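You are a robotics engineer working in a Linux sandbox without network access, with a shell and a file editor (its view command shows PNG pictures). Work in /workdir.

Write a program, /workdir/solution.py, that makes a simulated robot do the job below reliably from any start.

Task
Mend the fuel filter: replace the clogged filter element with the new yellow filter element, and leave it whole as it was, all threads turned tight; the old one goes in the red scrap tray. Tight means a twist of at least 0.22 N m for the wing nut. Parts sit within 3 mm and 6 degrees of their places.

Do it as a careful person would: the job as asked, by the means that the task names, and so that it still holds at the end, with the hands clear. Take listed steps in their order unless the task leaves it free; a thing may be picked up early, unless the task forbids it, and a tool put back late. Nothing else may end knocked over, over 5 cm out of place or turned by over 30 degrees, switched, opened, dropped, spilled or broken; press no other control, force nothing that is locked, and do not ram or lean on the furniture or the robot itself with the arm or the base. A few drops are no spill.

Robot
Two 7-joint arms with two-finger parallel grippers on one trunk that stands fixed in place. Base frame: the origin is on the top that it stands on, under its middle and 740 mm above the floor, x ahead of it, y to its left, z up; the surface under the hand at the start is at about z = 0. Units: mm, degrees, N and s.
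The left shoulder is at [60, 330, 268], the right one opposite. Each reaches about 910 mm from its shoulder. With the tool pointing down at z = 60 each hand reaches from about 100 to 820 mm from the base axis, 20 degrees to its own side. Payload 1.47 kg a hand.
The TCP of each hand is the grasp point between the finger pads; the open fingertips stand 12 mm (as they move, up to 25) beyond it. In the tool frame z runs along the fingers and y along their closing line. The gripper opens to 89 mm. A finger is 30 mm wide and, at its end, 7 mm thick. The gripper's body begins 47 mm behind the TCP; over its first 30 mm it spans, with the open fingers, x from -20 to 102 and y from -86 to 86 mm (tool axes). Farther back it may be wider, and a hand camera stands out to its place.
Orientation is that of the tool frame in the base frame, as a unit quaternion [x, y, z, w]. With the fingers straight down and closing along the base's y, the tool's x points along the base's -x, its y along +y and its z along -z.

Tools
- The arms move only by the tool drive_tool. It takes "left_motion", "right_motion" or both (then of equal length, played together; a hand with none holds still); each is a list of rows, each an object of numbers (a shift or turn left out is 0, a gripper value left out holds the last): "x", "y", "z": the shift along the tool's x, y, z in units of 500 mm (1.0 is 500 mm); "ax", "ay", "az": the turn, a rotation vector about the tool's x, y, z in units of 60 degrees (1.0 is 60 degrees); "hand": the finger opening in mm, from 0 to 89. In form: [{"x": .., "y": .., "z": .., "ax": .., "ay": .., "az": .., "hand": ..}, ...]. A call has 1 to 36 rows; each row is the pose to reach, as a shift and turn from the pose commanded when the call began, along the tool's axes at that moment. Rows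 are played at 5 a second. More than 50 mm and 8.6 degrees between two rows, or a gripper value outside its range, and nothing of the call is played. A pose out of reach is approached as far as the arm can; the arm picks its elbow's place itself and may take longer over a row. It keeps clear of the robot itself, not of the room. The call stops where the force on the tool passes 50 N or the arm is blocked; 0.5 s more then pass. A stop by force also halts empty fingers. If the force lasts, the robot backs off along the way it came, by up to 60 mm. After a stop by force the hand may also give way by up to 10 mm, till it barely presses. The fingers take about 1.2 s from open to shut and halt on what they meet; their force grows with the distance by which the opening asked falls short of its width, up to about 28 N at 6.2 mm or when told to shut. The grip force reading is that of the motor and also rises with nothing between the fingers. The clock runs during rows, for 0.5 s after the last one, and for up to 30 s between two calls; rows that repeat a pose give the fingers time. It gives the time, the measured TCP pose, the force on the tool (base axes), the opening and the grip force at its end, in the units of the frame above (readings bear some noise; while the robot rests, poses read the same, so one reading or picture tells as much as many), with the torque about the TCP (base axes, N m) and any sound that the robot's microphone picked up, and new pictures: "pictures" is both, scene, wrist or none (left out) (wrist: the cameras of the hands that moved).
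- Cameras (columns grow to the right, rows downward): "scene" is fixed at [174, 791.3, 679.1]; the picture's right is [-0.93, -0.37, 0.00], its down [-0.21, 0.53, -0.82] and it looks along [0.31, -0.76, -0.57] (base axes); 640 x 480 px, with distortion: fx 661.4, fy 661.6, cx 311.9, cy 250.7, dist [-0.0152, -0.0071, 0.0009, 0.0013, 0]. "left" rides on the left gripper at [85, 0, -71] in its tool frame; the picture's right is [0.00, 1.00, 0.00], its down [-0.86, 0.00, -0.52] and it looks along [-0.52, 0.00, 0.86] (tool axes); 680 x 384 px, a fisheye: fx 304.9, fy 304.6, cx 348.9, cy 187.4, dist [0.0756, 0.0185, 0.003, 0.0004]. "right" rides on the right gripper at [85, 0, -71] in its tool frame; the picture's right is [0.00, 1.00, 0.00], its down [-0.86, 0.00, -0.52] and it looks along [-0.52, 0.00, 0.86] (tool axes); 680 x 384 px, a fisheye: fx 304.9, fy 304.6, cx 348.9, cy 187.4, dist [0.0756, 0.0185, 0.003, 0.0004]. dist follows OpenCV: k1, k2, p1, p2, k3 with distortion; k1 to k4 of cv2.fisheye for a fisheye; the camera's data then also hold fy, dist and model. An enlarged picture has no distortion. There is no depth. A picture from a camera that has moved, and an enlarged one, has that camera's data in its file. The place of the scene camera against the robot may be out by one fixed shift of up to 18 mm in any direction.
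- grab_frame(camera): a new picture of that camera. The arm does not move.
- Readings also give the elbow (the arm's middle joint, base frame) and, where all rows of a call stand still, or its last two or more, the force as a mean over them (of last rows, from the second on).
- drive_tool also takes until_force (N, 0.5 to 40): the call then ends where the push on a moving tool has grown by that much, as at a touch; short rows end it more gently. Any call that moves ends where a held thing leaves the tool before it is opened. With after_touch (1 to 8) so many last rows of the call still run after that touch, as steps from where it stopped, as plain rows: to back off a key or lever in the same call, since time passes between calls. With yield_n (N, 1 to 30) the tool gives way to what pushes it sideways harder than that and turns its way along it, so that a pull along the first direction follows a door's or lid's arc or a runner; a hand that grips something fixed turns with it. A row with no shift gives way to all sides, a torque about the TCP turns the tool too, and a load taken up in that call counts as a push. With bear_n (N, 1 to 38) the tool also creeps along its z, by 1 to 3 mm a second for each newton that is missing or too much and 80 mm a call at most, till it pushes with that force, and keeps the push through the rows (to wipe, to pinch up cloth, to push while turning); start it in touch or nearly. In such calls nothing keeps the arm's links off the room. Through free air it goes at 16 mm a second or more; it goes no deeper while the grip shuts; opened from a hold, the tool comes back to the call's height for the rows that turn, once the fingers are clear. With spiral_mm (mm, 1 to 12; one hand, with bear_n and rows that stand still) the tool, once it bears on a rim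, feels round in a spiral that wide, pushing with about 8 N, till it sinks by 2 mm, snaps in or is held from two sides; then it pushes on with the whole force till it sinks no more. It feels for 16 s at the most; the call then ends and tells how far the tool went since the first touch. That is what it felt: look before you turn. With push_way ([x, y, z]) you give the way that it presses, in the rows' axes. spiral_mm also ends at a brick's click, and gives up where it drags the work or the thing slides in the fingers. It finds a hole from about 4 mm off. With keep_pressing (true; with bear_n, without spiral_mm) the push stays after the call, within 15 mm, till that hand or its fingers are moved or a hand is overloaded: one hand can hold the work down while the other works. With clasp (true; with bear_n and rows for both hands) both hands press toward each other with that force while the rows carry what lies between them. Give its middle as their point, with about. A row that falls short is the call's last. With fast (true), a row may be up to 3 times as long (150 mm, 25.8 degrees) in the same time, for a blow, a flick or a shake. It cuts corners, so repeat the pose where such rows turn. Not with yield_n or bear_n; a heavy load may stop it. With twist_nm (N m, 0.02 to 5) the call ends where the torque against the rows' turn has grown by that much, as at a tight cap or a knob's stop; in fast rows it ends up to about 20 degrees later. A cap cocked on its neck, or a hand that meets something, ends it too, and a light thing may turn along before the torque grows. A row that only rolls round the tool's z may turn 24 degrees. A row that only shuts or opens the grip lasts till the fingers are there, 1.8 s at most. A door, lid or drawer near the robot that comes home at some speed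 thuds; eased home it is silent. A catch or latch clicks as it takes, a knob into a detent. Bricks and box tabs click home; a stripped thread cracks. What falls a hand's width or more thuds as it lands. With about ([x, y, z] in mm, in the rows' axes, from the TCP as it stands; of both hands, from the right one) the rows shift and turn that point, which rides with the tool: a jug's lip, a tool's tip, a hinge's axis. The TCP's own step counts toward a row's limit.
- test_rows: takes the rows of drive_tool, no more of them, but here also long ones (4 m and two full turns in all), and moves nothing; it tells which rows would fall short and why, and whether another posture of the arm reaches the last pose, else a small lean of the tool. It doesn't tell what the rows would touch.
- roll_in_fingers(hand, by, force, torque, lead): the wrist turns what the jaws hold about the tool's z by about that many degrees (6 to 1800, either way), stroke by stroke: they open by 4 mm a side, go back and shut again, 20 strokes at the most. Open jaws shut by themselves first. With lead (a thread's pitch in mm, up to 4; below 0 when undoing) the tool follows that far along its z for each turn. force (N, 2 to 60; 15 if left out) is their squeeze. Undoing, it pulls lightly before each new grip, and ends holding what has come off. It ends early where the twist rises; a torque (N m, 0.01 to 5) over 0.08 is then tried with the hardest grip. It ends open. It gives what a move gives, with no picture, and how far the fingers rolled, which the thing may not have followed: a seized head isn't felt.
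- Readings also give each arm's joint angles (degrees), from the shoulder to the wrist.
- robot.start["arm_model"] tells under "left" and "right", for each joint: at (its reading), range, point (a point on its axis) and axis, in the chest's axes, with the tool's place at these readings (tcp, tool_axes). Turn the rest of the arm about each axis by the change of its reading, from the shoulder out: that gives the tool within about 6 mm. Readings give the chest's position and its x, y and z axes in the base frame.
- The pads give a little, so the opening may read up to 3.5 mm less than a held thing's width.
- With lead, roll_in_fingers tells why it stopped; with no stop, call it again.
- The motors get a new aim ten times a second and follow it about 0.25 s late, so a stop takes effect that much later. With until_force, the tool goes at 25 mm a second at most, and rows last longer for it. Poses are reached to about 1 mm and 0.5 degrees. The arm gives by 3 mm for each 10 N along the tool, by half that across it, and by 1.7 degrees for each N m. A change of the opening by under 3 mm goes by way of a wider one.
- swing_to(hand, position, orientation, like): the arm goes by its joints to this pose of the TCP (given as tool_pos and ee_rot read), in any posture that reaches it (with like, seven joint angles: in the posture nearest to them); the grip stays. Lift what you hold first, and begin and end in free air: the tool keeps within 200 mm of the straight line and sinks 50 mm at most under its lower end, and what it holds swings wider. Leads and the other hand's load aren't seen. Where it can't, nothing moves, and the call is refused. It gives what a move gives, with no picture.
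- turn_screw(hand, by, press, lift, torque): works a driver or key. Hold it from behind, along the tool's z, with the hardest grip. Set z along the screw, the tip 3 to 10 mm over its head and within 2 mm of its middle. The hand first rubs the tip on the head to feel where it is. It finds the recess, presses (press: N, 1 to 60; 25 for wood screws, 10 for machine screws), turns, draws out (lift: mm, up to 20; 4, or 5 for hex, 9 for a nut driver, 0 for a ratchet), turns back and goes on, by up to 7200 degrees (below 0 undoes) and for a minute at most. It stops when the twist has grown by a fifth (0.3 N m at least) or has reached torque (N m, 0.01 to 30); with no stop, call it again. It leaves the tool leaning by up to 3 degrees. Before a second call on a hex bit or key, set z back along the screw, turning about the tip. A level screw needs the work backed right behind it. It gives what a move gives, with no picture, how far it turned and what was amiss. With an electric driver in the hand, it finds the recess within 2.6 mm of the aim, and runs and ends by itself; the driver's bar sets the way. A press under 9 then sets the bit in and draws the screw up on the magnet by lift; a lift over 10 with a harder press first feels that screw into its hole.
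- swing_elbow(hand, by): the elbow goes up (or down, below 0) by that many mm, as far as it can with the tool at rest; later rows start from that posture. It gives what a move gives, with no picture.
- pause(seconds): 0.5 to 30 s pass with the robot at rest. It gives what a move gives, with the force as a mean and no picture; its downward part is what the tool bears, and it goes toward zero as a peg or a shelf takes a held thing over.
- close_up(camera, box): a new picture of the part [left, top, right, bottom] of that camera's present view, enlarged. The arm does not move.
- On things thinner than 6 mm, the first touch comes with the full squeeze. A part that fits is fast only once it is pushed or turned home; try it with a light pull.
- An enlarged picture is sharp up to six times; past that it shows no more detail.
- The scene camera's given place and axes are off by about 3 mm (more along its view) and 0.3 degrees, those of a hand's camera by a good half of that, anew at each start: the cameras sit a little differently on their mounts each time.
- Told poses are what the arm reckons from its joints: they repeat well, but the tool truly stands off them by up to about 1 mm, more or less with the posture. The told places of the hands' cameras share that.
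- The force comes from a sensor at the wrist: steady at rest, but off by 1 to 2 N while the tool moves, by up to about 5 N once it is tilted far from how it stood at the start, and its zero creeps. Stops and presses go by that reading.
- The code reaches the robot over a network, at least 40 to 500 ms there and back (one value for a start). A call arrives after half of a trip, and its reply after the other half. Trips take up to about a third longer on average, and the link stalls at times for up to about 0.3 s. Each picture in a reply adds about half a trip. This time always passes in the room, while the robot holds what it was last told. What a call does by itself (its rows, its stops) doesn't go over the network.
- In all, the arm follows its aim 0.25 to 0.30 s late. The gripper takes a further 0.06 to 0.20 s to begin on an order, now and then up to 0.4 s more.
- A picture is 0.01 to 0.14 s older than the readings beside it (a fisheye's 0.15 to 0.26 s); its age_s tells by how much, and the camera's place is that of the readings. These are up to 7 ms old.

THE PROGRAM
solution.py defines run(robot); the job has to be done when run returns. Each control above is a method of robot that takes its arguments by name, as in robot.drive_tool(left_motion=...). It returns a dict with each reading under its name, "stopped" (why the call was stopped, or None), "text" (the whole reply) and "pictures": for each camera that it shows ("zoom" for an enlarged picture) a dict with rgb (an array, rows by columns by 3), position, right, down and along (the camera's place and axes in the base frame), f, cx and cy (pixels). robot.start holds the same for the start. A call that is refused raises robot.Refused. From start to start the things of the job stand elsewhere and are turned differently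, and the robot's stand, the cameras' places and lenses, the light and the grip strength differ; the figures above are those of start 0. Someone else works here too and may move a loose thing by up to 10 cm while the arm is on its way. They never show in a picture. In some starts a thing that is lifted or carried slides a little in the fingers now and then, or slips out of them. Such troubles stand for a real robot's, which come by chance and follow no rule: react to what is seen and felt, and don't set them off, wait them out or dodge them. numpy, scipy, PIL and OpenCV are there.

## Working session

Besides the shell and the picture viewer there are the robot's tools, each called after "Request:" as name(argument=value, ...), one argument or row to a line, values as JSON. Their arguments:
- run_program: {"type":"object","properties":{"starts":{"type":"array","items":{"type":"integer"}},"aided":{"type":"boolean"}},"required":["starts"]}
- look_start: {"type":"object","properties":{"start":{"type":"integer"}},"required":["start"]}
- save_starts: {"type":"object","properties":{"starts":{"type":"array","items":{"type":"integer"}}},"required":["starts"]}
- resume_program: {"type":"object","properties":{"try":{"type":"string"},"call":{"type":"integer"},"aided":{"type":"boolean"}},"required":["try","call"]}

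Start 0 reads:
time: 0.0
left_tool_pos: [321.9, 332.6, 368.4]
left_ee_rot: [0.0, 1.0, 0.0, -0.001]
left_ft_force: [0.0, 0.0, 0.0]
left_wrist_torque: [0.0, 0.0, 0.0]
left_gripper_width: 88.7
left_finger_force: 0.0
left_joint angles: [60.7, -55.1, -31.8, 126.5, -26.3, 102.8, -145.0]
left_elbow: [-21.0, 531.1, 472.0]
right_tool_pos: [391.5, 9.0, 418.0]
right_ee_rot: [0.0, 1.0, 0.0, 0.0]
right_ft_force: [0.0, 0.0, 0.0]
right_wrist_torque: [0.0, 0.0, 0.0]
right_gripper_width: 88.7
right_finger_force: 0.1
right_joint angles: [39.8, 2.1, 6.0, 83.1, -0.3, 94.8, -134.2]
right_elbow: [105.0, -284.8, 559.0]
chest position: [0.0, -0.1, 268.0]
chest axes: [[1.0, 0.0, 0.0], [0.0, 1.0, 0.0], [0.0, 0.0, 1.0]]
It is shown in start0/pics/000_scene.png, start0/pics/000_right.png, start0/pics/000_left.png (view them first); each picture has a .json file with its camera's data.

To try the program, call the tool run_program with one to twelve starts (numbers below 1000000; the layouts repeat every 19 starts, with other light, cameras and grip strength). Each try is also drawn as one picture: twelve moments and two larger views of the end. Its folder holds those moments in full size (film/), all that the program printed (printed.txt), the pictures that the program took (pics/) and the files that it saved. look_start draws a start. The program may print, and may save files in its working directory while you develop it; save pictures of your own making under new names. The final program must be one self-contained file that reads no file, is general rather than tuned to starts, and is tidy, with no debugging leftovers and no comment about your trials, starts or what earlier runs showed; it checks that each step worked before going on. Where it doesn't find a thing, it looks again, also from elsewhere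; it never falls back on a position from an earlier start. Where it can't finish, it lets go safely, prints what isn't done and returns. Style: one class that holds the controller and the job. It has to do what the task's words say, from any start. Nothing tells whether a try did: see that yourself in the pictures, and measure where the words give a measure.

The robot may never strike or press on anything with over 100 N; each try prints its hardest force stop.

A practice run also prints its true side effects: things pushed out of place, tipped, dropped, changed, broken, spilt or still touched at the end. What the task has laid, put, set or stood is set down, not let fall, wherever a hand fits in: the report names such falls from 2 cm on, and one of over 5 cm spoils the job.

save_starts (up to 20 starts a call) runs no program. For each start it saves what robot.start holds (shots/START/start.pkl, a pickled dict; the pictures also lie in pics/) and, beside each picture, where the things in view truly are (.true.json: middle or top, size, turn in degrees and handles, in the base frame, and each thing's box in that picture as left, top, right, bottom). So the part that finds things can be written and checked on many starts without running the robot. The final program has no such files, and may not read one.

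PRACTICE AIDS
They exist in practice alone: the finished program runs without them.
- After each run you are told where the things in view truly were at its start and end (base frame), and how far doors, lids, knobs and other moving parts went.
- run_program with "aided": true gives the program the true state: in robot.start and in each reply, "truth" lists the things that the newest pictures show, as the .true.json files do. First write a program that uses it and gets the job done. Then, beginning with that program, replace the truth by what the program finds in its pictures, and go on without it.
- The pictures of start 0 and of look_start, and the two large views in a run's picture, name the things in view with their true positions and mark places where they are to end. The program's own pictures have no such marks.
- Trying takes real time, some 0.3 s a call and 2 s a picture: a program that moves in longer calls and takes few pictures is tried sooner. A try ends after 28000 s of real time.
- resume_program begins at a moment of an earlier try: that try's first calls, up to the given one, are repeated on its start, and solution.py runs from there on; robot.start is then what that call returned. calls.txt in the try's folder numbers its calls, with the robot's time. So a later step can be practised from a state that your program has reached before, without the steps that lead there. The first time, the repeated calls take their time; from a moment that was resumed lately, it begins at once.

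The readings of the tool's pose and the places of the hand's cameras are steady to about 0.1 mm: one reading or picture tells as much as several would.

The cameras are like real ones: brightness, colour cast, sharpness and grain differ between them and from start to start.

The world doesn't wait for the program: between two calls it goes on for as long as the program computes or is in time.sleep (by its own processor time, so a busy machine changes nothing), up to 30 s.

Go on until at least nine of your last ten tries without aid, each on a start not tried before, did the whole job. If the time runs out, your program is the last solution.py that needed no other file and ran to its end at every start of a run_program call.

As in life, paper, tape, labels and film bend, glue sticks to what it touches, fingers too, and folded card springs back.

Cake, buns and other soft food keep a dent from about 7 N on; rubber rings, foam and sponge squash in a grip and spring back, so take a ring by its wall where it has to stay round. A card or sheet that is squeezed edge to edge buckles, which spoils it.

```bash
cd /workdir; ls -laR . | head -50; cat start0/pics/*.json; nproc; free -g; python3 -c "import sys, numpy, scipy, cv2; print(sys.version, numpy.__version__, scipy.__version__, cv2.__version__)"
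```

```text
.:
total 16
drwxr-xr-x  4 agent agent 4096 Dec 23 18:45 .
drwxr-xr-x 22 root  root  4096 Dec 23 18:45 ..
drwxr-xr-x  2 agent agent 4096 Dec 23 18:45 pics
drwxr-xr-x  3 agent agent 4096 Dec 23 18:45 start0

./pics:
total 8
drwxr-xr-x 2 agent agent 4096 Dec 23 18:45 .
drwxr-xr-x 4 agent agent 4096 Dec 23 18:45 ..

./start0:
total 12
drwxr-xr-x 3 agent agent 4096 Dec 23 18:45 .
drwxr-xr-x 4 agent agent 4096 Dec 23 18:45 ..
drwxr-xr-x 2 agent agent 4096 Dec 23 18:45 pics

./start0/pics:
total 1196
drwxr-xr-x 2 agent agent   4096 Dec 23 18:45 .
drwxr-xr-x 3 agent agent   4096 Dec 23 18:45 ..
-rw-r--r-- 1 agent agent    267 Jan  1  1970 000_left.json
-rw-r--r-- 1 agent agent 379011 Jan  1  1970 000_left.png
-rw-r--r-- 1 agent agent    264 Jan  1  1970 000_right.json
-rw-r--r-- 1 agent agent 357059 Jan  1  1970 000_right.png
-rw-r--r-- 1 agent agent    275 Jan  1  1970 000_scene.json
-rw-r--r-- 1 agent agent 462025 Jan  1  1970 000_scene.png
{"position": [237.6, 333.0, 439.7], "right": [-0.0006, 1.0, -0.0004], "down": [0.8563, 0.0007, 0.5166], "along": [0.5166, 0.0001, -0.8563], "f": 304.9, "cx": 348.9, "cy": 187.4, "fy": 304.6, "dist": [0.0756, 0.0185, 0.003, 0.0004], "model": "fisheye", "age_s": 0.195}{"position": [306.4, 9.3, 488.5], "right": [-0.0007, 1.0, -0.0008], "down": [0.8554, 0.0011, 0.518], "along": [0.518, -0.0004, -0.8554], "f": 304.9, "cx": 348.9, "cy": 187.4, "fy": 304.6, "dist": [0.0756, 0.0185, 0.003, 0.0004], "model": "fisheye", "age_s": 0.199}{"position": [174.0, 791.3, 679.1], "right": [-0.9273, -0.3744, 0.0], "down": [-0.2141, 0.5303, -0.8203], "along": [0.3071, -0.7607, -0.5719], "f": 661.4, "cx": 311.9, "cy": 250.7, "fy": 661.6, "dist": [-0.0152, -0.0071, 0.0009, 0.0013, 0], "model": "radial", "age_s": 0.111}2
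               total        used        free      shared  buff/cache   available
Mem:               3           0           3           0           0           3
Swap:              0           0           0
3.13.15 (main, Aug  5 2026, 12:25:43) [GCC 15.3.0] 2.3.5 1.16.1 4.12.0
```

View /workdir/start0/pics/000_scene.png

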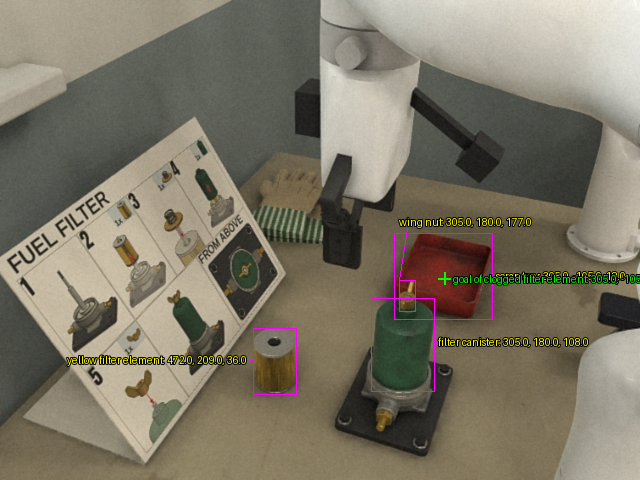

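View /workdir/start0/pics/000_right.png

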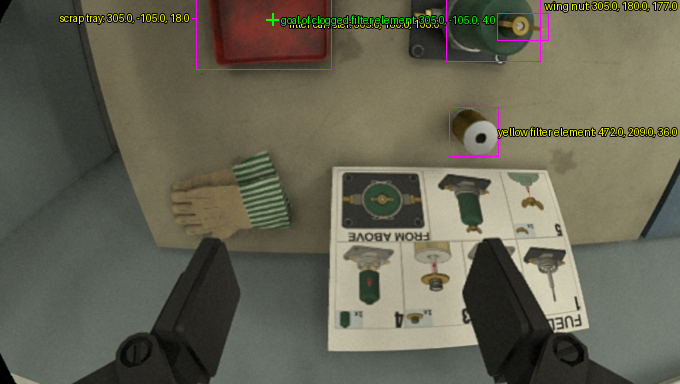

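View /workdir/start0/pics/000_left.png

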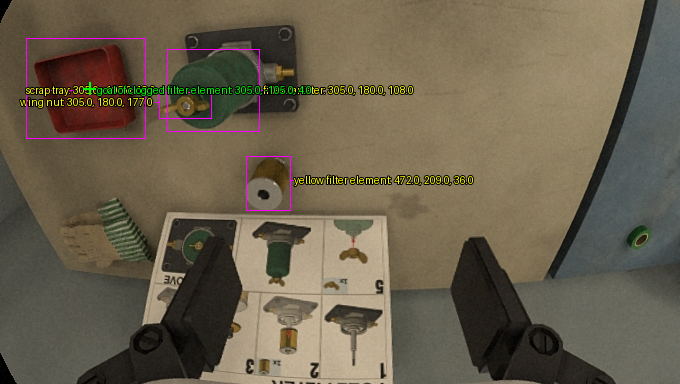

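Request:
save_starts(
  starts=[0,1,2,3,4,5,6,7,8,9,10,11,12,13,14,15,16,17,18],
)

```text
shots/0: start.pkl, pics/000_scene.true.json, pics/000_right.true.json, pics/000_left.true.json
shots/1: start.pkl, pics/000_scene.true.json, pics/000_right.true.json, pics/000_left.true.json
shots/2: start.pkl, pics/000_scene.true.json, pics/000_right.true.json, pics/000_left.true.json
shots/3: start.pkl, pics/000_scene.true.json, pics/000_right.true.json, pics/000_left.true.json
shots/4: start.pkl, pics/000_scene.true.json, pics/000_right.true.json, pics/000_left.true.json
shots/5: start.pkl, pics/000_scene.true.json, pics/000_right.true.json, pics/000_left.true.json
shots/6: start.pkl, pics/000_scene.true.json, pics/000_right.true.json, pics/000_left.true.json
shots/7: start.pkl, pics/000_scene.true.json, pics/000_right.true.json, pics/000_left.true.json
shots/8: start.pkl, pics/000_scene.true.json, pics/000_right.true.json, pics/000_left.true.json
shots/9: start.pkl, pics/000_scene.true.json, pics/000_right.true.json, pics/000_left.true.json
shots/10: start.pkl, pics/000_scene.true.json, pics/000_right.true.json, pics/000_left.true.json
shots/11: start.pkl, pics/000_scene.true.json, pics/000_right.true.json, pics/000_left.true.json
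shots/12: start.pkl, pics/000_scene.true.json, pics/000_right.true.json, pics/000_left.true.json
shots/13: start.pkl, pics/000_scene.true.json, pics/000_right.true.json, pics/000_left.true.json
shots/14: start.pkl, pics/000_scene.true.json, pics/000_right.true.json, pics/000_left.true.json
shots/15: start.pkl, pics/000_scene.true.json, pics/000_right.true.json, pics/000_left.true.json
shots/16: start.pkl, pics/000_scene.true.json, pics/000_right.true.json, pics/000_left.true.json
shots/17: start.pkl, pics/000_scene.true.json, pics/000_right.true.json, pics/000_left.true.json
shots/18: start.pkl, pics/000_scene.true.json, pics/000_right.true.json, pics/000_left.true.json
```

```bash
cd /workdir; ls shots/0 shots/0/pics; cat shots/0/pics/000_scene.true.json; echo; python3 -c "
import pickle, numpy as np
d=pickle.load(open('shots/0/start.pkl','rb'))
def show(x,ind=0):
    for k,v in x.items():
        if isinstance(v,dict): print(' '*ind+k+':'); show(v,ind+2)
        elif isinstance(v,np.ndarray): print(' '*ind+k, v.shape, v.dtype)
        else: print(' '*ind+k, repr(v)[:1500])
show(d)
"
```

```text
shots/0:
pics
start.pkl

shots/0/pics:
000_left.json
000_left.png
000_left.true.json
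000_right.json
000_right.png
000_right.true.json
000_scene.json
000_scene.png
000_scene.true.json
{"time_s": 0.0, "things": [{"name": "yellow filter element", "centre": [472.0, 209.0, 36.0], "size": [56.0, 56.0, 72.0], "yaw": 177.0, "tilt": 0, "foot_top_z": [0.0, 72.0], "box": [253, 328, 296, 394]}, {"name": "filter canister", "centre": [305.0, 180.0, 108.0], "size": [72.0, 72.0, 116.0], "yaw": -90.0, "tilt": 0, "foot_top_z": [50.0, 166.0], "box": [371, 298, 434, 391]}, {"name": "wing nut", "centre": [305.0, 180.0, 177.0], "size": [50.0, 19.0, 22.0], "yaw": -90.0, "tilt": 0, "foot_top_z": [166.0, 188.0], "box": [399, 280, 415, 311]}, {"name": "red scrap tray", "top": [305.0, -105.0, 4.0], "size": [158.0, 118.0], "yaw": -90.0}, {"name": "scrap tray", "centre": [305.0, -105.0, 18.0], "size": [170.0, 130.0, 35.0], "yaw": -90.0, "tilt": 0, "foot_top_z": [0.0, 35.0], "box": [394, 233, 492, 319]}]}
stopped None
text 'time: 0.0\nleft_tool_pos: [321.9, 332.6, 368.4]\nleft_ee_rot: [0.0, 1.0, 0.0, -0.001]\nleft_ft_force: [0.0, 0.0, 0.0]\nleft_wrist_torque: [0.0, 0.0, 0.0]\nleft_gripper_width: 88.7\nleft_finger_force: 0.0\nleft_joint angles: [60.7, -55.1, -31.8, 126.5, -26.3, 102.8, -145.0]\nleft_elbow: [-21.0, 531.1, 472.0]\nright_tool_pos: [391.5, 9.0, 418.0]\nright_ee_rot: [0.0, 1.0, 0.0, 0.0]\nright_ft_force: [0.0, 0.0, 0.0]\nright_wrist_torque: [0.0, 0.0, 0.0]\nright_gripper_width: 88.7\nright_finger_force: 0.1\nright_joint angles: [39.8, 2.1, 6.0, 83.1, -0.3, 94.8, -134.2]\nright_elbow: [105.0, -284.8, 559.0]\nchest position: [0.0, -0.1, 268.0]\nchest axes: [[1.0, 0.0, 0.0], [0.0, 1.0, 0.0], [0.0, 0.0, 1.0]]'
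time 0.0
left_tool_pos [321.9, 332.6, 368.4]
left_ee_rot [0.0, 1.0, 0.0, -0.001]
left_ft_force [0.0, 0.0, 0.0]
left_wrist_torque [0.0, 0.0, 0.0]
left_gripper_width 88.7
left_finger_force 0.0
left_joint angles [60.7, -55.1, -31.8, 126.5, -26.3, 102.8, -145.0]
left_elbow [-21.0, 531.1, 472.0]
right_tool_pos [391.5, 9.0, 418.0]
right_ee_rot [0.0, 1.0, 0.0, 0.0]
right_ft_force [0.0, 0.0, 0.0]
right_wrist_torque [0.0, 0.0, 0.0]
right_gripper_width 88.7
right_finger_force 0.1
right_joint angles [39.8, 2.1, 6.0, 83.1, -0.3, 94.8, -134.2]
right_elbow [105.0, -284.8, 559.0]
chest position [0.0, -0.1, 268.0]
chest axes [[1.0, 0.0, 0.0], [0.0, 1.0, 0.0], [0.0, 0.0, 1.0]]
pictures:
  scene:
    position (3,) float64
    right (3,) float64
    down (3,) float64
    along (3,) float64
    f 661.4
    cx 311.9
    cy 250.7
    fy 661.6
    dist (5,) float64
    model 'radial'
    age_s 0.111
    rgb (480, 640, 3) uint8
  right:
    position (3,) float64
    right (3,) float64
    down (3,) float64
    along (3,) float64
    f 304.9
    cx 348.9
    cy 187.4
    fy 304.6
    dist (4,) float64
    model 'fisheye'
    age_s 0.199
    rgb (384, 680, 3) uint8
  left:
    position (3,) float64
    right (3,) float64
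    down (3,) float64
    along (3,) float64
    f 304.9
    cx 348.9
    cy 187.4
    fy 304.6
    dist (4,) float64
    model 'fisheye'
    age_s 0.195
    rgb (384, 680, 3) uint8
arm_model:
  left:
    at [60.72, -55.12, -31.81, 126.53, -26.27, 102.75, -144.98]
    range [[-175.0, 175.0], [-116.0, 118.0], [-175.0, 175.0], [-3.0, 181.0], [-175.0, 175.0], [-95.0, 178.0], [-175.0, 175.0]]
    point [[60.0, 330.0, 0.0], [60.0, 330.0, 0.0], [-57.6, 539.6, 167.6], [-21.0, 530.9, 204.2], [260.0, 376.3, 347.2], [260.0, 376.3, 347.2], [322.1, 332.7, 250.2]]
    axis [[0.0, 0.0, -1.0], [0.8722, 0.4891, 0.0], [0.4013, -0.7155, -0.5719], [0.5938, 0.6786, -0.4324], [-0.7993, 0.5593, -0.2198], [0.5735, 0.8192, -0.0007], [0.0012, 0.0001, 1.0]]
    slides [False, False, False, False, False, False, False]
    tcp [321.9, 332.7, 100.4]
    tool_axes [[-1.0, -0.0004, 0.0012], [-0.0004, 1.0, -0.0001], [-0.0012, -0.0001, -1.0]]
  right:
    at [39.84, 2.14, 6.04, 83.09, -0.27, 94.79, -134.18]
    range [[-175.0, 175.0], [-116.0, 118.0], [-175.0, 175.0], [-3.0, 181.0], [-175.0, 175.0], [-95.0, 178.0], [-175.0, 175.0]]
    point [[60.0, -330.0, 0.0], [60.0, -330.0, 0.0], [68.4, -323.0, 292.8], [104.9, -285.3, 290.9], [338.4, -45.3, 396.7], [338.4, -45.3, 396.7], [391.3, 9.2, 299.7]]
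    axis [[0.0, 0.0, 1.0], [-0.6406, 0.7678, 0.0], [0.0286, 0.0239, 0.9993], [-0.7178, 0.6963, 0.0039], [0.6941, 0.7151, 0.0834], [-0.7175, 0.6966, -0.0008], [0.0005, -0.0006, -1.0]]
    slides [False, False, False, False, False, False, False]
    tcp [391.4, 9.1, 149.9]
    tool_axes [[-1.0, -0.0005, -0.0005], [-0.0005, 1.0, -0.0006], [0.0005, -0.0006, -1.0]]
```

```bash
cd /workdir; python3 -c "
import pickle, numpy as np, json, cv2
for s in range(19):
    d=pickle.load(open(f'shots/{s}/start.pkl','rb'))
    print(s, 'L',d['left_tool_pos'],d['left_ee_rot'],'R',d['right_tool_pos'],d['right_ee_rot'], 'scene',d['pictures']['scene']['position'], d['chest position'] if 'chest position' in d else '')
    seen={}
    for c in ['scene','left','right']:
        t=json.load(open(f'shots/{s}/pics/000_{c}.true.json'))
        t = t if isinstance(t,list) else t.get('things',t)
        for o in t:
            seen.setdefault(o['name'],[o,[]])[1].append(c)
    for k,(o,cs) in seen.items():
        print('    ',{kk:v for kk,v in o.items() if kk!='box'},cs)
"
```

```text
0 L [321.9, 332.6, 368.4] [0.0, 1.0, 0.0, -0.001] R [391.5, 9.0, 418.0] [0.0, 1.0, 0.0, 0.0] scene [174.  791.3 679.1] [0.0, -0.1, 268.0]
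     {'name': 'yellow filter element', 'centre': [472.0, 209.0, 36.0], 'size': [56.0, 56.0, 72.0], 'yaw': 177.0, 'tilt': 0, 'foot_top_z': [0.0, 72.0]} ['scene', 'left', 'right']
     {'name': 'filter canister', 'centre': [305.0, 180.0, 108.0], 'size': [72.0, 72.0, 116.0], 'yaw': -90.0, 'tilt': 0, 'foot_top_z': [50.0, 166.0]} ['scene', 'left', 'right']
     {'name': 'wing nut', 'centre': [305.0, 180.0, 177.0], 'size': [50.0, 19.0, 22.0], 'yaw': -90.0, 'tilt': 0, 'foot_top_z': [166.0, 188.0]} ['scene', 'left', 'right']
     {'name': 'red scrap tray', 'top': [305.0, -105.0, 4.0], 'size': [158.0, 118.0], 'yaw': -90.0} ['scene', 'left', 'right']
     {'name': 'scrap tray', 'centre': [305.0, -105.0, 18.0], 'size': [170.0, 130.0, 35.0], 'yaw': -90.0, 'tilt': 0, 'foot_top_z': [0.0, 35.0]} ['scene', 'left', 'right']
1 L [322.3, 388.3, 471.9] [-0.002, 1.0, 0.0, 0.0] R [319.2, 25.9, 385.1] [0.001, 1.0, 0.001, 0.0] scene [ 168.2 -707.6  379.9] [0.1, -0.1, 267.9]
     {'name': 'yellow filter element', 'centre': [187.0, 198.0, 36.0], 'size': [56.0, 56.0, 72.0], 'yaw': -138.0, 'tilt': 0, 'foot_top_z': [0.0, 72.0]} ['scene', 'left', 'right']
     {'name': 'filter canister', 'centre': [305.0, 180.0, 108.0], 'size': [72.0, 72.0, 116.0], 'yaw': -90.0, 'tilt': 0, 'foot_top_z': [50.0, 166.0]} ['scene', 'left', 'right']
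     {'name': 'wing nut', 'centre': [305.0, 180.0, 177.0], 'size': [50.0, 19.0, 22.0], 'yaw': -90.0, 'tilt': 0, 'foot_top_z': [166.0, 188.0]} ['scene', 'left', 'right']
     {'name': 'red scrap tray', 'top': [305.0, -105.0, 4.0], 'size': [158.0, 118.0], 'yaw': -90.0} ['scene', 'left', 'right']
     {'name': 'scrap tray', 'centre': [305.0, -105.0, 18.0], 'size': [170.0, 130.0, 35.0], 'yaw': -90.0, 'tilt': 0, 'foot_top_z': [0.0, 35.0]} ['scene', 'left', 'right']
     {'name': 'leaflet', 'centre': [513.0, 220.0, 133.0], 'size': [420.0, 193.0, 265.0], 'yaw': -80.0, 'tilt': 0, 'foot_top_z': [0.0, 265.0]} ['scene', 'left', 'right']
2 L [350.7, 174.9, 403.5] [-0.001, 1.0, 0.0, 0.0] R [382.0, -84.3, 407.4] [0.0, 1.0, 0.0, 0.0] scene [156.2 815.1 866.8] [-0.0, 0.1, 268.0]
     {'name': 'yellow filter element', 'centre': [186.0, 119.0, 36.0], 'size': [56.0, 56.0, 72.0], 'yaw': 169.0, 'tilt': 0, 'foot_top_z': [0.0, 72.0]} ['scene', 'left', 'right']
     {'name': 'filter canister', 'centre': [305.0, 80.0, 108.0], 'size': [72.0, 72.0, 116.0], 'yaw': -90.0, 'tilt': 0, 'foot_top_z': [50.0, 166.0]} ['scene', 'left', 'right']
     {'name': 'wing nut', 'centre': [305.0, 80.0, 177.0], 'size': [50.0, 19.0, 22.0], 'yaw': -90.0, 'tilt': 0, 'foot_top_z': [166.0, 188.0]} ['scene', 'left', 'right']
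     {'name': 'red scrap tray', 'top': [305.0, -205.0, 4.0], 'size': [158.0, 118.0], 'yaw': -90.0} ['scene', 'left', 'right']
     {'name': 'leaflet', 'centre': [548.0, 326.0, 133.0], 'size': [420.0, 193.0, 265.0], 'yaw': -103.0, 'tilt': 0, 'foot_top_z': [0.0, 265.0]} ['scene', 'left', 'right']
     {'name': 'scrap tray', 'centre': [305.0, -205.0, 18.0], 'size': [170.0, 130.0, 35.0], 'yaw': -90.0, 'tilt': 0, 'foot_top_z': [0.0, 35.0]} ['scene', 'left', 'right']
3 L [301.2, 250.6, 388.3] [0.0, 1.0, 0.0, 0.001] R [391.8, -16.2, 434.2] [0.001, 1.0, 0.0, -0.001] scene [ 185.3 -750.6  408.9] [0.1, 0.1, 268.1]
     {'name': 'yellow filter element', 'centre': [177.0, 318.0, 36.0], 'size': [56.0, 56.0, 72.0], 'yaw': -22.0, 'tilt': 0, 'foot_top_z': [0.0, 72.0]} ['scene', 'left', 'right']
     {'name': 'filter canister', 'centre': [305.0, 130.0, 108.0], 'size': [72.0, 72.0, 116.0], 'yaw': -90.0, 'tilt': 0, 'foot_top_z': [50.0, 166.0]} ['scene', 'left', 'right']
     {'name': 'wing nut', 'centre': [305.0, 130.0, 177.0], 'size': [50.0, 19.0, 22.0], 'yaw': -90.0, 'tilt': 0, 'foot_top_z': [166.0, 188.0]} ['scene', 'left', 'right']
     {'name': 'red scrap tray', 'top': [305.0, -155.0, 4.0], 'size': [158.0, 118.0], 'yaw': -90.0} ['scene', 'left', 'right']
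     {'name': 'leaflet', 'centre': [524.0, 349.0, 133.0], 'size': [420.0, 193.0, 265.0], 'yaw': -77.0, 'tilt': 0, 'foot_top_z': [0.0, 265.0]} ['scene', 'left', 'right']
4 L [318.8, 227.5, 457.1] [0.001, 1.0, 0.003, -0.002] R [317.1, -48.3, 392.5] [0.0, 1.0, 0.0, 0.0] scene [  1.  930.1 445.6] [-0.0, -0.0, 268.1]
     {'name': 'yellow filter element', 'centre': [299.0, 242.0, 36.0], 'size': [56.0, 56.0, 72.0], 'yaw': 143.0, 'tilt': 0, 'foot_top_z': [0.0, 72.0]} ['scene', 'left', 'right']
     {'name': 'filter canister', 'centre': [305.0, 80.0, 108.0], 'size': [72.0, 72.0, 116.0], 'yaw': -90.0, 'tilt': 0, 'foot_top_z': [50.0, 166.0]} ['scene', 'left', 'right']
     {'name': 'wing nut', 'centre': [305.0, 80.0, 177.0], 'size': [50.0, 19.0, 22.0], 'yaw': -90.0, 'tilt': 0, 'foot_top_z': [166.0, 188.0]} ['scene', 'left', 'right']
     {'name': 'red scrap tray', 'top': [305.0, -205.0, 4.0], 'size': [158.0, 118.0], 'yaw': -90.0} ['scene', 'left', 'right']
     {'name': 'scrap tray', 'centre': [305.0, -205.0, 18.0], 'size': [170.0, 130.0, 35.0], 'yaw': -90.0, 'tilt': 0, 'foot_top_z': [0.0, 35.0]} ['scene', 'left', 'right']
     {'name': 'leaflet', 'centre': [540.0, 326.0, 133.0], 'size': [420.0, 193.0, 265.0], 'yaw': -87.0, 'tilt': 0, 'foot_top_z': [0.0, 265.0]} ['scene', 'left', 'right']
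5 L [363.1, 287.4, 369.3] [0.0, 1.0, 0.001, 0.0] R [457.3, -69.8, 447.2] [0.0, 1.0, 0.001, 0.0] scene [-115.6  167.2 1400.4] [0.0, 0.0, 268.0]
     {'name': 'yellow filter element', 'centre': [331.0, 266.0, 36.0], 'size': [56.0, 56.0, 72.0], 'yaw': 171.0, 'tilt': 0, 'foot_top_z': [0.0, 72.0]} ['scene', 'left', 'right']
     {'name': 'filter canister', 'centre': [305.0, 80.0, 108.0], 'size': [72.0, 72.0, 116.0], 'yaw': -90.0, 'tilt': 0, 'foot_top_z': [50.0, 166.0]} ['scene', 'left', 'right']
     {'name': 'wing nut', 'centre': [305.0, 80.0, 177.0], 'size': [50.0, 19.0, 22.0], 'yaw': -90.0, 'tilt': 0, 'foot_top_z': [166.0, 188.0]} ['scene', 'left', 'right']
     {'name': 'red scrap tray', 'top': [305.0, -205.0, 4.0], 'size': [158.0, 118.0], 'yaw': -90.0} ['scene', 'left', 'right']
     {'name': 'leaflet', 'centre': [567.0, 226.0, 133.0], 'size': [420.0, 193.0, 265.0], 'yaw': -93.0, 'tilt': 0, 'foot_top_z': [0.0, 265.0]} ['scene', 'left', 'right']
6 L [326.8, 215.3, 446.0] [0.001, 1.0, 0.0, 0.0] R [456.4, -75.6, 452.6] [0.001, 1.0, 0.001, 0.0] scene [ -56.9   67.2 1076.5] [0.1, 0.1, 268.0]
     {'name': 'yellow filter element', 'centre': [387.0, 196.0, 36.0], 'size': [56.0, 56.0, 72.0], 'yaw': -100.0, 'tilt': 0, 'foot_top_z': [0.0, 72.0]} ['scene', 'left', 'right']
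     {'name': 'filter canister', 'centre': [305.0, 80.0, 108.0], 'size': [72.0, 72.0, 116.0], 'yaw': -90.0, 'tilt': 0, 'foot_top_z': [50.0, 166.0]} ['scene', 'left', 'right']
     {'name': 'wing nut', 'centre': [305.0, 80.0, 177.0], 'size': [50.0, 19.0, 22.0], 'yaw': -90.0, 'tilt': 0, 'foot_top_z': [166.0, 188.0]} ['scene', 'left', 'right']
     {'name': 'red scrap tray', 'top': [305.0, -205.0, 4.0], 'size': [158.0, 118.0], 'yaw': -90.0} ['scene', 'left', 'right']
7 L [342.4, 190.3, 452.4] [0.0, 1.0, 0.0, 0.0] R [375.7, -111.8, 435.6] [0.0, 1.0, 0.0, 0.0] scene [-90.4 332.  912.8] [0.2, 0.1, 268.1]
     {'name': 'yellow filter element', 'centre': [168.0, 243.0, 36.0], 'size': [56.0, 56.0, 72.0], 'yaw': 1.0, 'tilt': 0, 'foot_top_z': [0.0, 72.0]} ['scene', 'left', 'right']
     {'name': 'filter canister', 'centre': [255.0, 30.0, 108.0], 'size': [72.0, 72.0, 116.0], 'yaw': -90.0, 'tilt': 0, 'foot_top_z': [50.0, 166.0]} ['scene', 'left', 'right']
     {'name': 'wing nut', 'centre': [255.0, 30.0, 177.0], 'size': [50.0, 19.0, 22.0], 'yaw': -90.0, 'tilt': 0, 'foot_top_z': [166.0, 188.0]} ['scene', 'left', 'right']
     {'name': 'red scrap tray', 'top': [255.0, -255.0, 4.0], 'size': [158.0, 118.0], 'yaw': -90.0} ['scene', 'left', 'right']
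     {'name': 'leaflet', 'centre': [550.0, 80.0, 133.0], 'size': [420.0, 193.0, 265.0], 'yaw': -75.0, 'tilt': 0, 'foot_top_z': [0.0, 265.0]} ['scene', 'left', 'right']
8 L [382.4, 260.7, 397.6] [0.0, 1.0, 0.0, 0.0] R [380.3, -93.8, 394.6] [0.0, 1.0, 0.0, 0.001] scene [  89.5 -688.6  625.7] [-0.1, -0.1, 268.1]
     {'name': 'yellow filter element', 'centre': [326.0, 238.0, 36.0], 'size': [56.0, 56.0, 72.0], 'yaw': 16.0, 'tilt': 0, 'foot_top_z': [0.0, 72.0]} ['scene', 'left', 'right']
     {'name': 'filter canister', 'centre': [305.0, 80.0, 108.0], 'size': [72.0, 72.0, 116.0], 'yaw': -90.0, 'tilt': 0, 'foot_top_z': [50.0, 166.0]} ['scene', 'left', 'right']
     {'name': 'wing nut', 'centre': [305.0, 80.0, 177.0], 'size': [50.0, 19.0, 22.0], 'yaw': -90.0, 'tilt': 0, 'foot_top_z': [166.0, 188.0]} ['scene', 'left', 'right']
     {'name': 'red scrap tray', 'top': [305.0, -205.0, 4.0], 'size': [158.0, 118.0], 'yaw': -90.0} ['scene', 'left', 'right']
     {'name': 'scrap tray', 'centre': [305.0, -205.0, 18.0], 'size': [170.0, 130.0, 35.0], 'yaw': -90.0, 'tilt': 0, 'foot_top_z': [0.0, 35.0]} ['scene', 'left', 'right']
     {'name': 'leaflet', 'centre': [615.0, 68.0, 133.0], 'size': [420.0, 193.0, 265.0], 'yaw': -89.0, 'tilt': 0, 'foot_top_z': [0.0, 265.0]} ['scene', 'left', 'right']
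9 L [372.4, 334.0, 416.6] [0.0, 1.0, 0.0, 0.0] R [390.6, -35.1, 425.0] [0.001, 1.0, -0.001, 0.001] scene [-132.9  454.3  851. ] [-0.1, -0.2, 267.9]
     {'name': 'yellow filter element', 'centre': [344.0, 364.0, 36.0], 'size': [56.0, 56.0, 72.0], 'yaw': -103.0, 'tilt': 0, 'foot_top_z': [0.0, 72.0]} ['scene', 'left', 'right']
     {'name': 'filter canister', 'centre': [305.0, 130.0, 108.0], 'size': [72.0, 72.0, 116.0], 'yaw': -90.0, 'tilt': 0, 'foot_top_z': [50.0, 166.0]} ['scene', 'left', 'right']
     {'name': 'wing nut', 'centre': [305.0, 130.0, 177.0], 'size': [50.0, 19.0, 22.0], 'yaw': -90.0, 'tilt': 0, 'foot_top_z': [166.0, 188.0]} ['scene', 'left', 'right']
     {'name': 'red scrap tray', 'top': [305.0, -155.0, 4.0], 'size': [158.0, 118.0], 'yaw': -90.0} ['scene', 'left', 'right']
     {'name': 'leaflet', 'centre': [605.0, 213.0, 133.0], 'size': [420.0, 193.0, 265.0], 'yaw': -80.0, 'tilt': 0, 'foot_top_z': [0.0, 265.0]} ['scene', 'left', 'right']
     {'name': 'scrap tray', 'centre': [305.0, -155.0, 18.0], 'size': [170.0, 130.0, 35.0], 'yaw': -90.0, 'tilt': 0, 'foot_top_z': [0.0, 35.0]} ['scene', 'left', 'right']
10 L [358.8, 385.2, 375.0] [0.0, 1.0, 0.0, 0.0] R [390.5, -29.5, 446.5] [0.0, 1.0, 0.0, 0.0] scene [ 157.4 -906.4  877. ] [-0.0, -0.1, 268.0]
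     {'name': 'yellow filter element', 'centre': [291.0, 302.0, 36.0], 'size': [56.0, 56.0, 72.0], 'yaw': 160.0, 'tilt': 0, 'foot_top_z': [0.0, 72.0]} ['scene', 'left', 'right']
     {'name': 'filter canister', 'centre': [305.0, 130.0, 108.0], 'size': [72.0, 72.0, 116.0], 'yaw': -90.0, 'tilt': 0, 'foot_top_z': [50.0, 166.0]} ['scene', 'left', 'right']
     {'name': 'wing nut', 'centre': [305.0, 130.0, 177.0], 'size': [50.0, 19.0, 22.0], 'yaw': -90.0, 'tilt': 0, 'foot_top_z': [166.0, 188.0]} ['scene', 'left', 'right']
     {'name': 'red scrap tray', 'top': [305.0, -155.0, 4.0], 'size': [158.0, 118.0], 'yaw': -90.0} ['scene', 'left', 'right']
     {'name': 'leaflet', 'centre': [541.0, 380.0, 133.0], 'size': [420.0, 193.0, 265.0], 'yaw': -71.0, 'tilt': 0, 'foot_top_z': [0.0, 265.0]} ['scene', 'left', 'right']
11 L [374.1, 114.4, 467.3] [0.0, 1.0, 0.0, 0.0] R [344.0, -186.4, 364.0] [0.001, 1.0, 0.0, 0.0] scene [-159.9 -440.2  904.8] [0.1, -0.1, 267.9]
     {'name': 'yellow filter element', 'centre': [209.0, 266.0, 36.0], 'size': [56.0, 56.0, 72.0], 'yaw': -102.0, 'tilt': 0, 'foot_top_z': [0.0, 72.0]} ['scene', 'left', 'right']
     {'name': 'filter canister', 'centre': [305.0, -20.0, 108.0], 'size': [72.0, 72.0, 116.0], 'yaw': -90.0, 'tilt': 0, 'foot_top_z': [50.0, 166.0]} ['scene', 'left', 'right']
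     {'name': 'wing nut', 'centre': [305.0, -20.0, 177.0], 'size': [50.0, 19.0, 22.0], 'yaw': -90.0, 'tilt': 0, 'foot_top_z': [166.0, 188.0]} ['scene', 'left', 'right']
     {'name': 'red scrap tray', 'top': [305.0, -305.0, 4.0], 'size': [158.0, 118.0], 'yaw': -90.0} ['scene', 'left', 'right']
     {'name': 'leaflet', 'centre': [536.0, -24.0, 133.0], 'size': [420.0, 193.0, 265.0], 'yaw': -92.0, 'tilt': 0, 'foot_top_z': [0.0, 265.0]} ['scene', 'left', 'right']
     {'name': 'scrap tray', 'centre': [305.0, -305.0, 18.0], 'size': [170.0, 130.0, 35.0], 'yaw': -90.0, 'tilt': 0, 'foot_top_z': [0.0, 35.0]} ['scene', 'left', 'right']
12 L [304.3, 246.0, 447.0] [0.0, 1.0, 0.001, 0.0] R [378.6, -100.5, 421.0] [0.0, 1.0, 0.001, 0.0] scene [-249.  -349.7  779.2] [0.1, -0.1, 267.9]
     {'name': 'yellow filter element', 'centre': [288.0, 289.0, 36.0], 'size': [56.0, 56.0, 72.0], 'yaw': 115.0, 'tilt': 0, 'foot_top_z': [0.0, 72.0]} ['scene', 'left', 'right']
     {'name': 'filter canister', 'centre': [305.0, 80.0, 108.0], 'size': [72.0, 72.0, 116.0], 'yaw': -90.0, 'tilt': 0, 'foot_top_z': [50.0, 166.0]} ['scene', 'left', 'right']
     {'name': 'wing nut', 'centre': [305.0, 80.0, 177.0], 'size': [50.0, 19.0, 22.0], 'yaw': -90.0, 'tilt': 0, 'foot_top_z': [166.0, 188.0]} ['scene', 'left', 'right']
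     {'name': 'red scrap tray', 'top': [305.0, -205.0, 4.0], 'size': [158.0, 118.0], 'yaw': -90.0} ['scene', 'left', 'right']
     {'name': 'leaflet', 'centre': [534.0, 98.0, 133.0], 'size': [420.0, 193.0, 265.0], 'yaw': -99.0, 'tilt': 0, 'foot_top_z': [0.0, 265.0]} ['scene', 'left', 'right']
     {'name': 'scrap tray', 'centre': [305.0, -205.0, 18.0], 'size': [170.0, 130.0, 35.0], 'yaw': -90.0, 'tilt': 0, 'foot_top_z': [0.0, 35.0]} ['scene', 'left', 'right']
13 L [356.2, 162.5, 365.6] [0.0, 1.0, 0.0, 0.0] R [351.9, -171.2, 392.8] [0.0, 1.0, 0.001, 0.0] scene [-136.4 -427.6  900.9] [-0.0, 0.1, 268.0]
     {'name': 'yellow filter element', 'centre': [290.0, 231.0, 36.0], 'size': [56.0, 56.0, 72.0], 'yaw': -38.0, 'tilt': 0, 'foot_top_z': [0.0, 72.0]} ['scene', 'left', 'right']
     {'name': 'filter canister', 'centre': [305.0, 30.0, 108.0], 'size': [72.0, 72.0, 116.0], 'yaw': -90.0, 'tilt': 0, 'foot_top_z': [50.0, 166.0]} ['scene', 'left', 'right']
     {'name': 'wing nut', 'centre': [305.0, 30.0, 177.0], 'size': [50.0, 19.0, 22.0], 'yaw': -90.0, 'tilt': 0, 'foot_top_z': [166.0, 188.0]} ['scene', 'left', 'right']
     {'name': 'red scrap tray', 'top': [305.0, -255.0, 4.0], 'size': [158.0, 118.0], 'yaw': -90.0} ['scene', 'left', 'right']
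     {'name': 'leaflet', 'centre': [599.0, 160.0, 133.0], 'size': [420.0, 193.0, 265.0], 'yaw': -93.0, 'tilt': 0, 'foot_top_z': [0.0, 265.0]} ['scene', 'left', 'right']
     {'name': 'scrap tray', 'centre': [305.0, -255.0, 18.0], 'size': [170.0, 130.0, 35.0], 'yaw': -90.0, 'tilt': 0, 'foot_top_z': [0.0, 35.0]} ['scene', 'left', 'right']
14 L [380.3, 93.5, 417.8] [0.0, 1.0, 0.0, 0.0] R [339.5, -195.5, 442.5] [0.001, 1.0, 0.0, 0.0] scene [-173.5  330.2  914.2] [0.2, -0.0, 268.0]
     {'name': 'yellow filter element', 'centre': [245.0, 202.0, 36.0], 'size': [56.0, 56.0, 72.0], 'yaw': -141.0, 'tilt': 0, 'foot_top_z': [0.0, 72.0]} ['scene', 'left', 'right']
     {'name': 'filter canister', 'centre': [305.0, -20.0, 108.0], 'size': [72.0, 72.0, 116.0], 'yaw': -90.0, 'tilt': 0, 'foot_top_z': [50.0, 166.0]} ['scene', 'left', 'right']
     {'name': 'wing nut', 'centre': [305.0, -20.0, 177.0], 'size': [50.0, 19.0, 22.0], 'yaw': -90.0, 'tilt': 0, 'foot_top_z': [166.0, 188.0]} ['scene', 'left', 'right']
     {'name': 'red scrap tray', 'top': [305.0, -305.0, 4.0], 'size': [158.0, 118.0], 'yaw': -90.0} ['scene', 'left', 'right']
     {'name': 'leaflet', 'centre': [526.0, 183.0, 133.0], 'size': [420.0, 193.0, 265.0], 'yaw': -78.0, 'tilt': 0, 'foot_top_z': [0.0, 265.0]} ['scene', 'left', 'right']
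     {'name': 'scrap tray', 'centre': [305.0, -305.0, 18.0], 'size': [170.0, 130.0, 35.0], 'yaw': -90.0, 'tilt': 0, 'foot_top_z': [0.0, 35.0]} ['scene', 'left', 'right']
15 L [347.2, 180.2, 416.0] [0.0, 1.0, 0.0, 0.0] R [349.6, -176.2, 423.3] [0.0, 1.0, 0.0, 0.0] scene [-292.3  310.7  883.5] [0.2, 0.0, 268.1]
     {'name': 'yellow filter element', 'centre': [190.0, 181.0, 36.0], 'size': [56.0, 56.0, 72.0], 'yaw': -143.0, 'tilt': 0, 'foot_top_z': [0.0, 72.0]} ['scene', 'left', 'right']
     {'name': 'filter canister', 'centre': [255.0, 30.0, 108.0], 'size': [72.0, 72.0, 116.0], 'yaw': -90.0, 'tilt': 0, 'foot_top_z': [50.0, 166.0]} ['scene', 'left', 'right']
     {'name': 'wing nut', 'centre': [255.0, 30.0, 177.0], 'size': [50.0, 19.0, 22.0], 'yaw': -90.0, 'tilt': 0, 'foot_top_z': [166.0, 188.0]} ['scene', 'left', 'right']
     {'name': 'red scrap tray', 'top': [255.0, -255.0, 4.0], 'size': [158.0, 118.0], 'yaw': -90.0} ['scene', 'left', 'right']
     {'name': 'leaflet', 'centre': [492.0, 180.0, 133.0], 'size': [420.0, 193.0, 265.0], 'yaw': -81.0, 'tilt': 0, 'foot_top_z': [0.0, 265.0]} ['scene', 'left', 'right']
     {'name': 'scrap tray', 'centre': [255.0, -255.0, 18.0], 'size': [170.0, 130.0, 35.0], 'yaw': -90.0, 'tilt': 0, 'foot_top_z': [0.0, 35.0]} ['scene', 'left', 'right']
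16 L [372.8, 119.9, 421.5] [0.001, 1.0, 0.001, 0.001] R [370.2, -127.1, 382.0] [0.0, 1.0, 0.0, 0.0] scene [-287.7 -545.2  722. ] [-0.0, -0.0, 267.8]
     {'name': 'yellow filter element', 'centre': [223.0, 166.0, 36.0], 'size': [56.0, 56.0, 72.0], 'yaw': 90.0, 'tilt': 0, 'foot_top_z': [0.0, 72.0]} ['scene', 'left', 'right']
     {'name': 'filter canister', 'centre': [255.0, 30.0, 108.0], 'size': [72.0, 72.0, 116.0], 'yaw': -90.0, 'tilt': 0, 'foot_top_z': [50.0, 166.0]} ['scene', 'left', 'right']
     {'name': 'wing nut', 'centre': [255.0, 30.0, 177.0], 'size': [50.0, 19.0, 22.0], 'yaw': -90.0, 'tilt': 0, 'foot_top_z': [166.0, 188.0]} ['scene', 'left', 'right']
     {'name': 'red scrap tray', 'top': [255.0, -255.0, 4.0], 'size': [158.0, 118.0], 'yaw': -90.0} ['scene', 'left', 'right']
     {'name': 'leaflet', 'centre': [542.0, 233.0, 133.0], 'size': [420.0, 193.0, 265.0], 'yaw': -86.0, 'tilt': 0, 'foot_top_z': [0.0, 265.0]} ['scene', 'left', 'right']
     {'name': 'scrap tray', 'centre': [255.0, -255.0, 18.0], 'size': [170.0, 130.0, 35.0], 'yaw': -90.0, 'tilt': 0, 'foot_top_z': [0.0, 35.0]} ['scene', 'left', 'right']
17 L [287.6, 266.2, 465.3] [0.0, 1.0, -0.001, 0.0] R [318.5, -33.7, 385.7] [0.0, 1.0, 0.0, 0.0] scene [190.2 767.3 934.1] [-0.1, -0.1, 267.8]
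     {'name': 'yellow filter element', 'centre': [198.0, 323.0, 36.0], 'size': [56.0, 56.0, 72.0], 'yaw': 118.0, 'tilt': 0, 'foot_top_z': [0.0, 72.0]} ['scene', 'left', 'right']
     {'name': 'filter canister', 'centre': [305.0, 130.0, 108.0], 'size': [72.0, 72.0, 116.0], 'yaw': -90.0, 'tilt': 0, 'foot_top_z': [50.0, 166.0]} ['scene', 'left', 'right']
     {'name': 'wing nut', 'centre': [305.0, 130.0, 177.0], 'size': [50.0, 19.0, 22.0], 'yaw': -90.0, 'tilt': 0, 'foot_top_z': [166.0, 188.0]} ['scene', 'left', 'right']
     {'name': 'red scrap tray', 'top': [305.0, -155.0, 4.0], 'size': [158.0, 118.0], 'yaw': -90.0} ['scene', 'left', 'right']
     {'name': 'scrap tray', 'centre': [305.0, -155.0, 18.0], 'size': [170.0, 130.0, 35.0], 'yaw': -90.0, 'tilt': 0, 'foot_top_z': [0.0, 35.0]} ['scene', 'left', 'right']
18 L [299.8, 252.4, 428.2] [0.0, 1.0, 0.0, 0.0] R [390.9, -27.1, 426.2] [0.0, 1.0, 0.0, 0.0] scene [-162.1  -90.6 1380.5] [0.0, -0.1, 267.9]
     {'name': 'yellow filter element', 'centre': [370.0, 169.0, 36.0], 'size': [56.0, 56.0, 72.0], 'yaw': 45.0, 'tilt': 0, 'foot_top_z': [0.0, 72.0]} ['scene', 'left', 'right']
     {'name': 'filter canister', 'centre': [255.0, 130.0, 108.0], 'size': [72.0, 72.0, 116.0], 'yaw': -90.0, 'tilt': 0, 'foot_top_z': [50.0, 166.0]} ['scene', 'left', 'right']
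     {'name': 'wing nut', 'centre': [255.0, 130.0, 177.0], 'size': [50.0, 19.0, 22.0], 'yaw': -90.0, 'tilt': 0, 'foot_top_z': [166.0, 188.0]} ['scene', 'left', 'right']
     {'name': 'red scrap tray', 'top': [255.0, -155.0, 4.0], 'size': [158.0, 118.0], 'yaw': -90.0} ['scene', 'left', 'right']
     {'name': 'leaflet', 'centre': [586.0, 279.0, 133.0], 'size': [420.0, 193.0, 265.0], 'yaw': -85.0, 'tilt': 0, 'foot_top_z': [0.0, 265.0]} ['scene', 'left', 'right']
```

```bash
cd /workdir; mkdir -p view; python3 -c "
import pickle, numpy as np, json, cv2
for c,name in [('scene','scene'),('left','left'),('right','right')]:
    ims=[]
    for s in range(19):
        d=pickle.load(open(f'shots/{s}/start.pkl','rb'))
        im=d['pictures'][c]['rgb'][:,:,::-1].copy()
        cv2.putText(im,str(s),(10,30),0,1,(0,255,255),2)
        ims.append(im)
    ims.append(np.zeros_like(ims[0]))
    ims += [np.zeros_like(ims[0])]*4
    for k in range(0,19,9 if c=='scene' else 12):
        n = 9 if c=='scene' else 12
        sub=(ims+[ims[-1]]*12)[k:k+n]
        cv2.imwrite(f'view/{name}_{k}.jpg',np.vstack([np.hstack(sub[i:i+3]) for i in range(0,n,3)]))
"; ls view
```

```text
left_0.jpg
left_12.jpg
right_0.jpg
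right_12.jpg
scene_0.jpg
scene_18.jpg
scene_9.jpg
```

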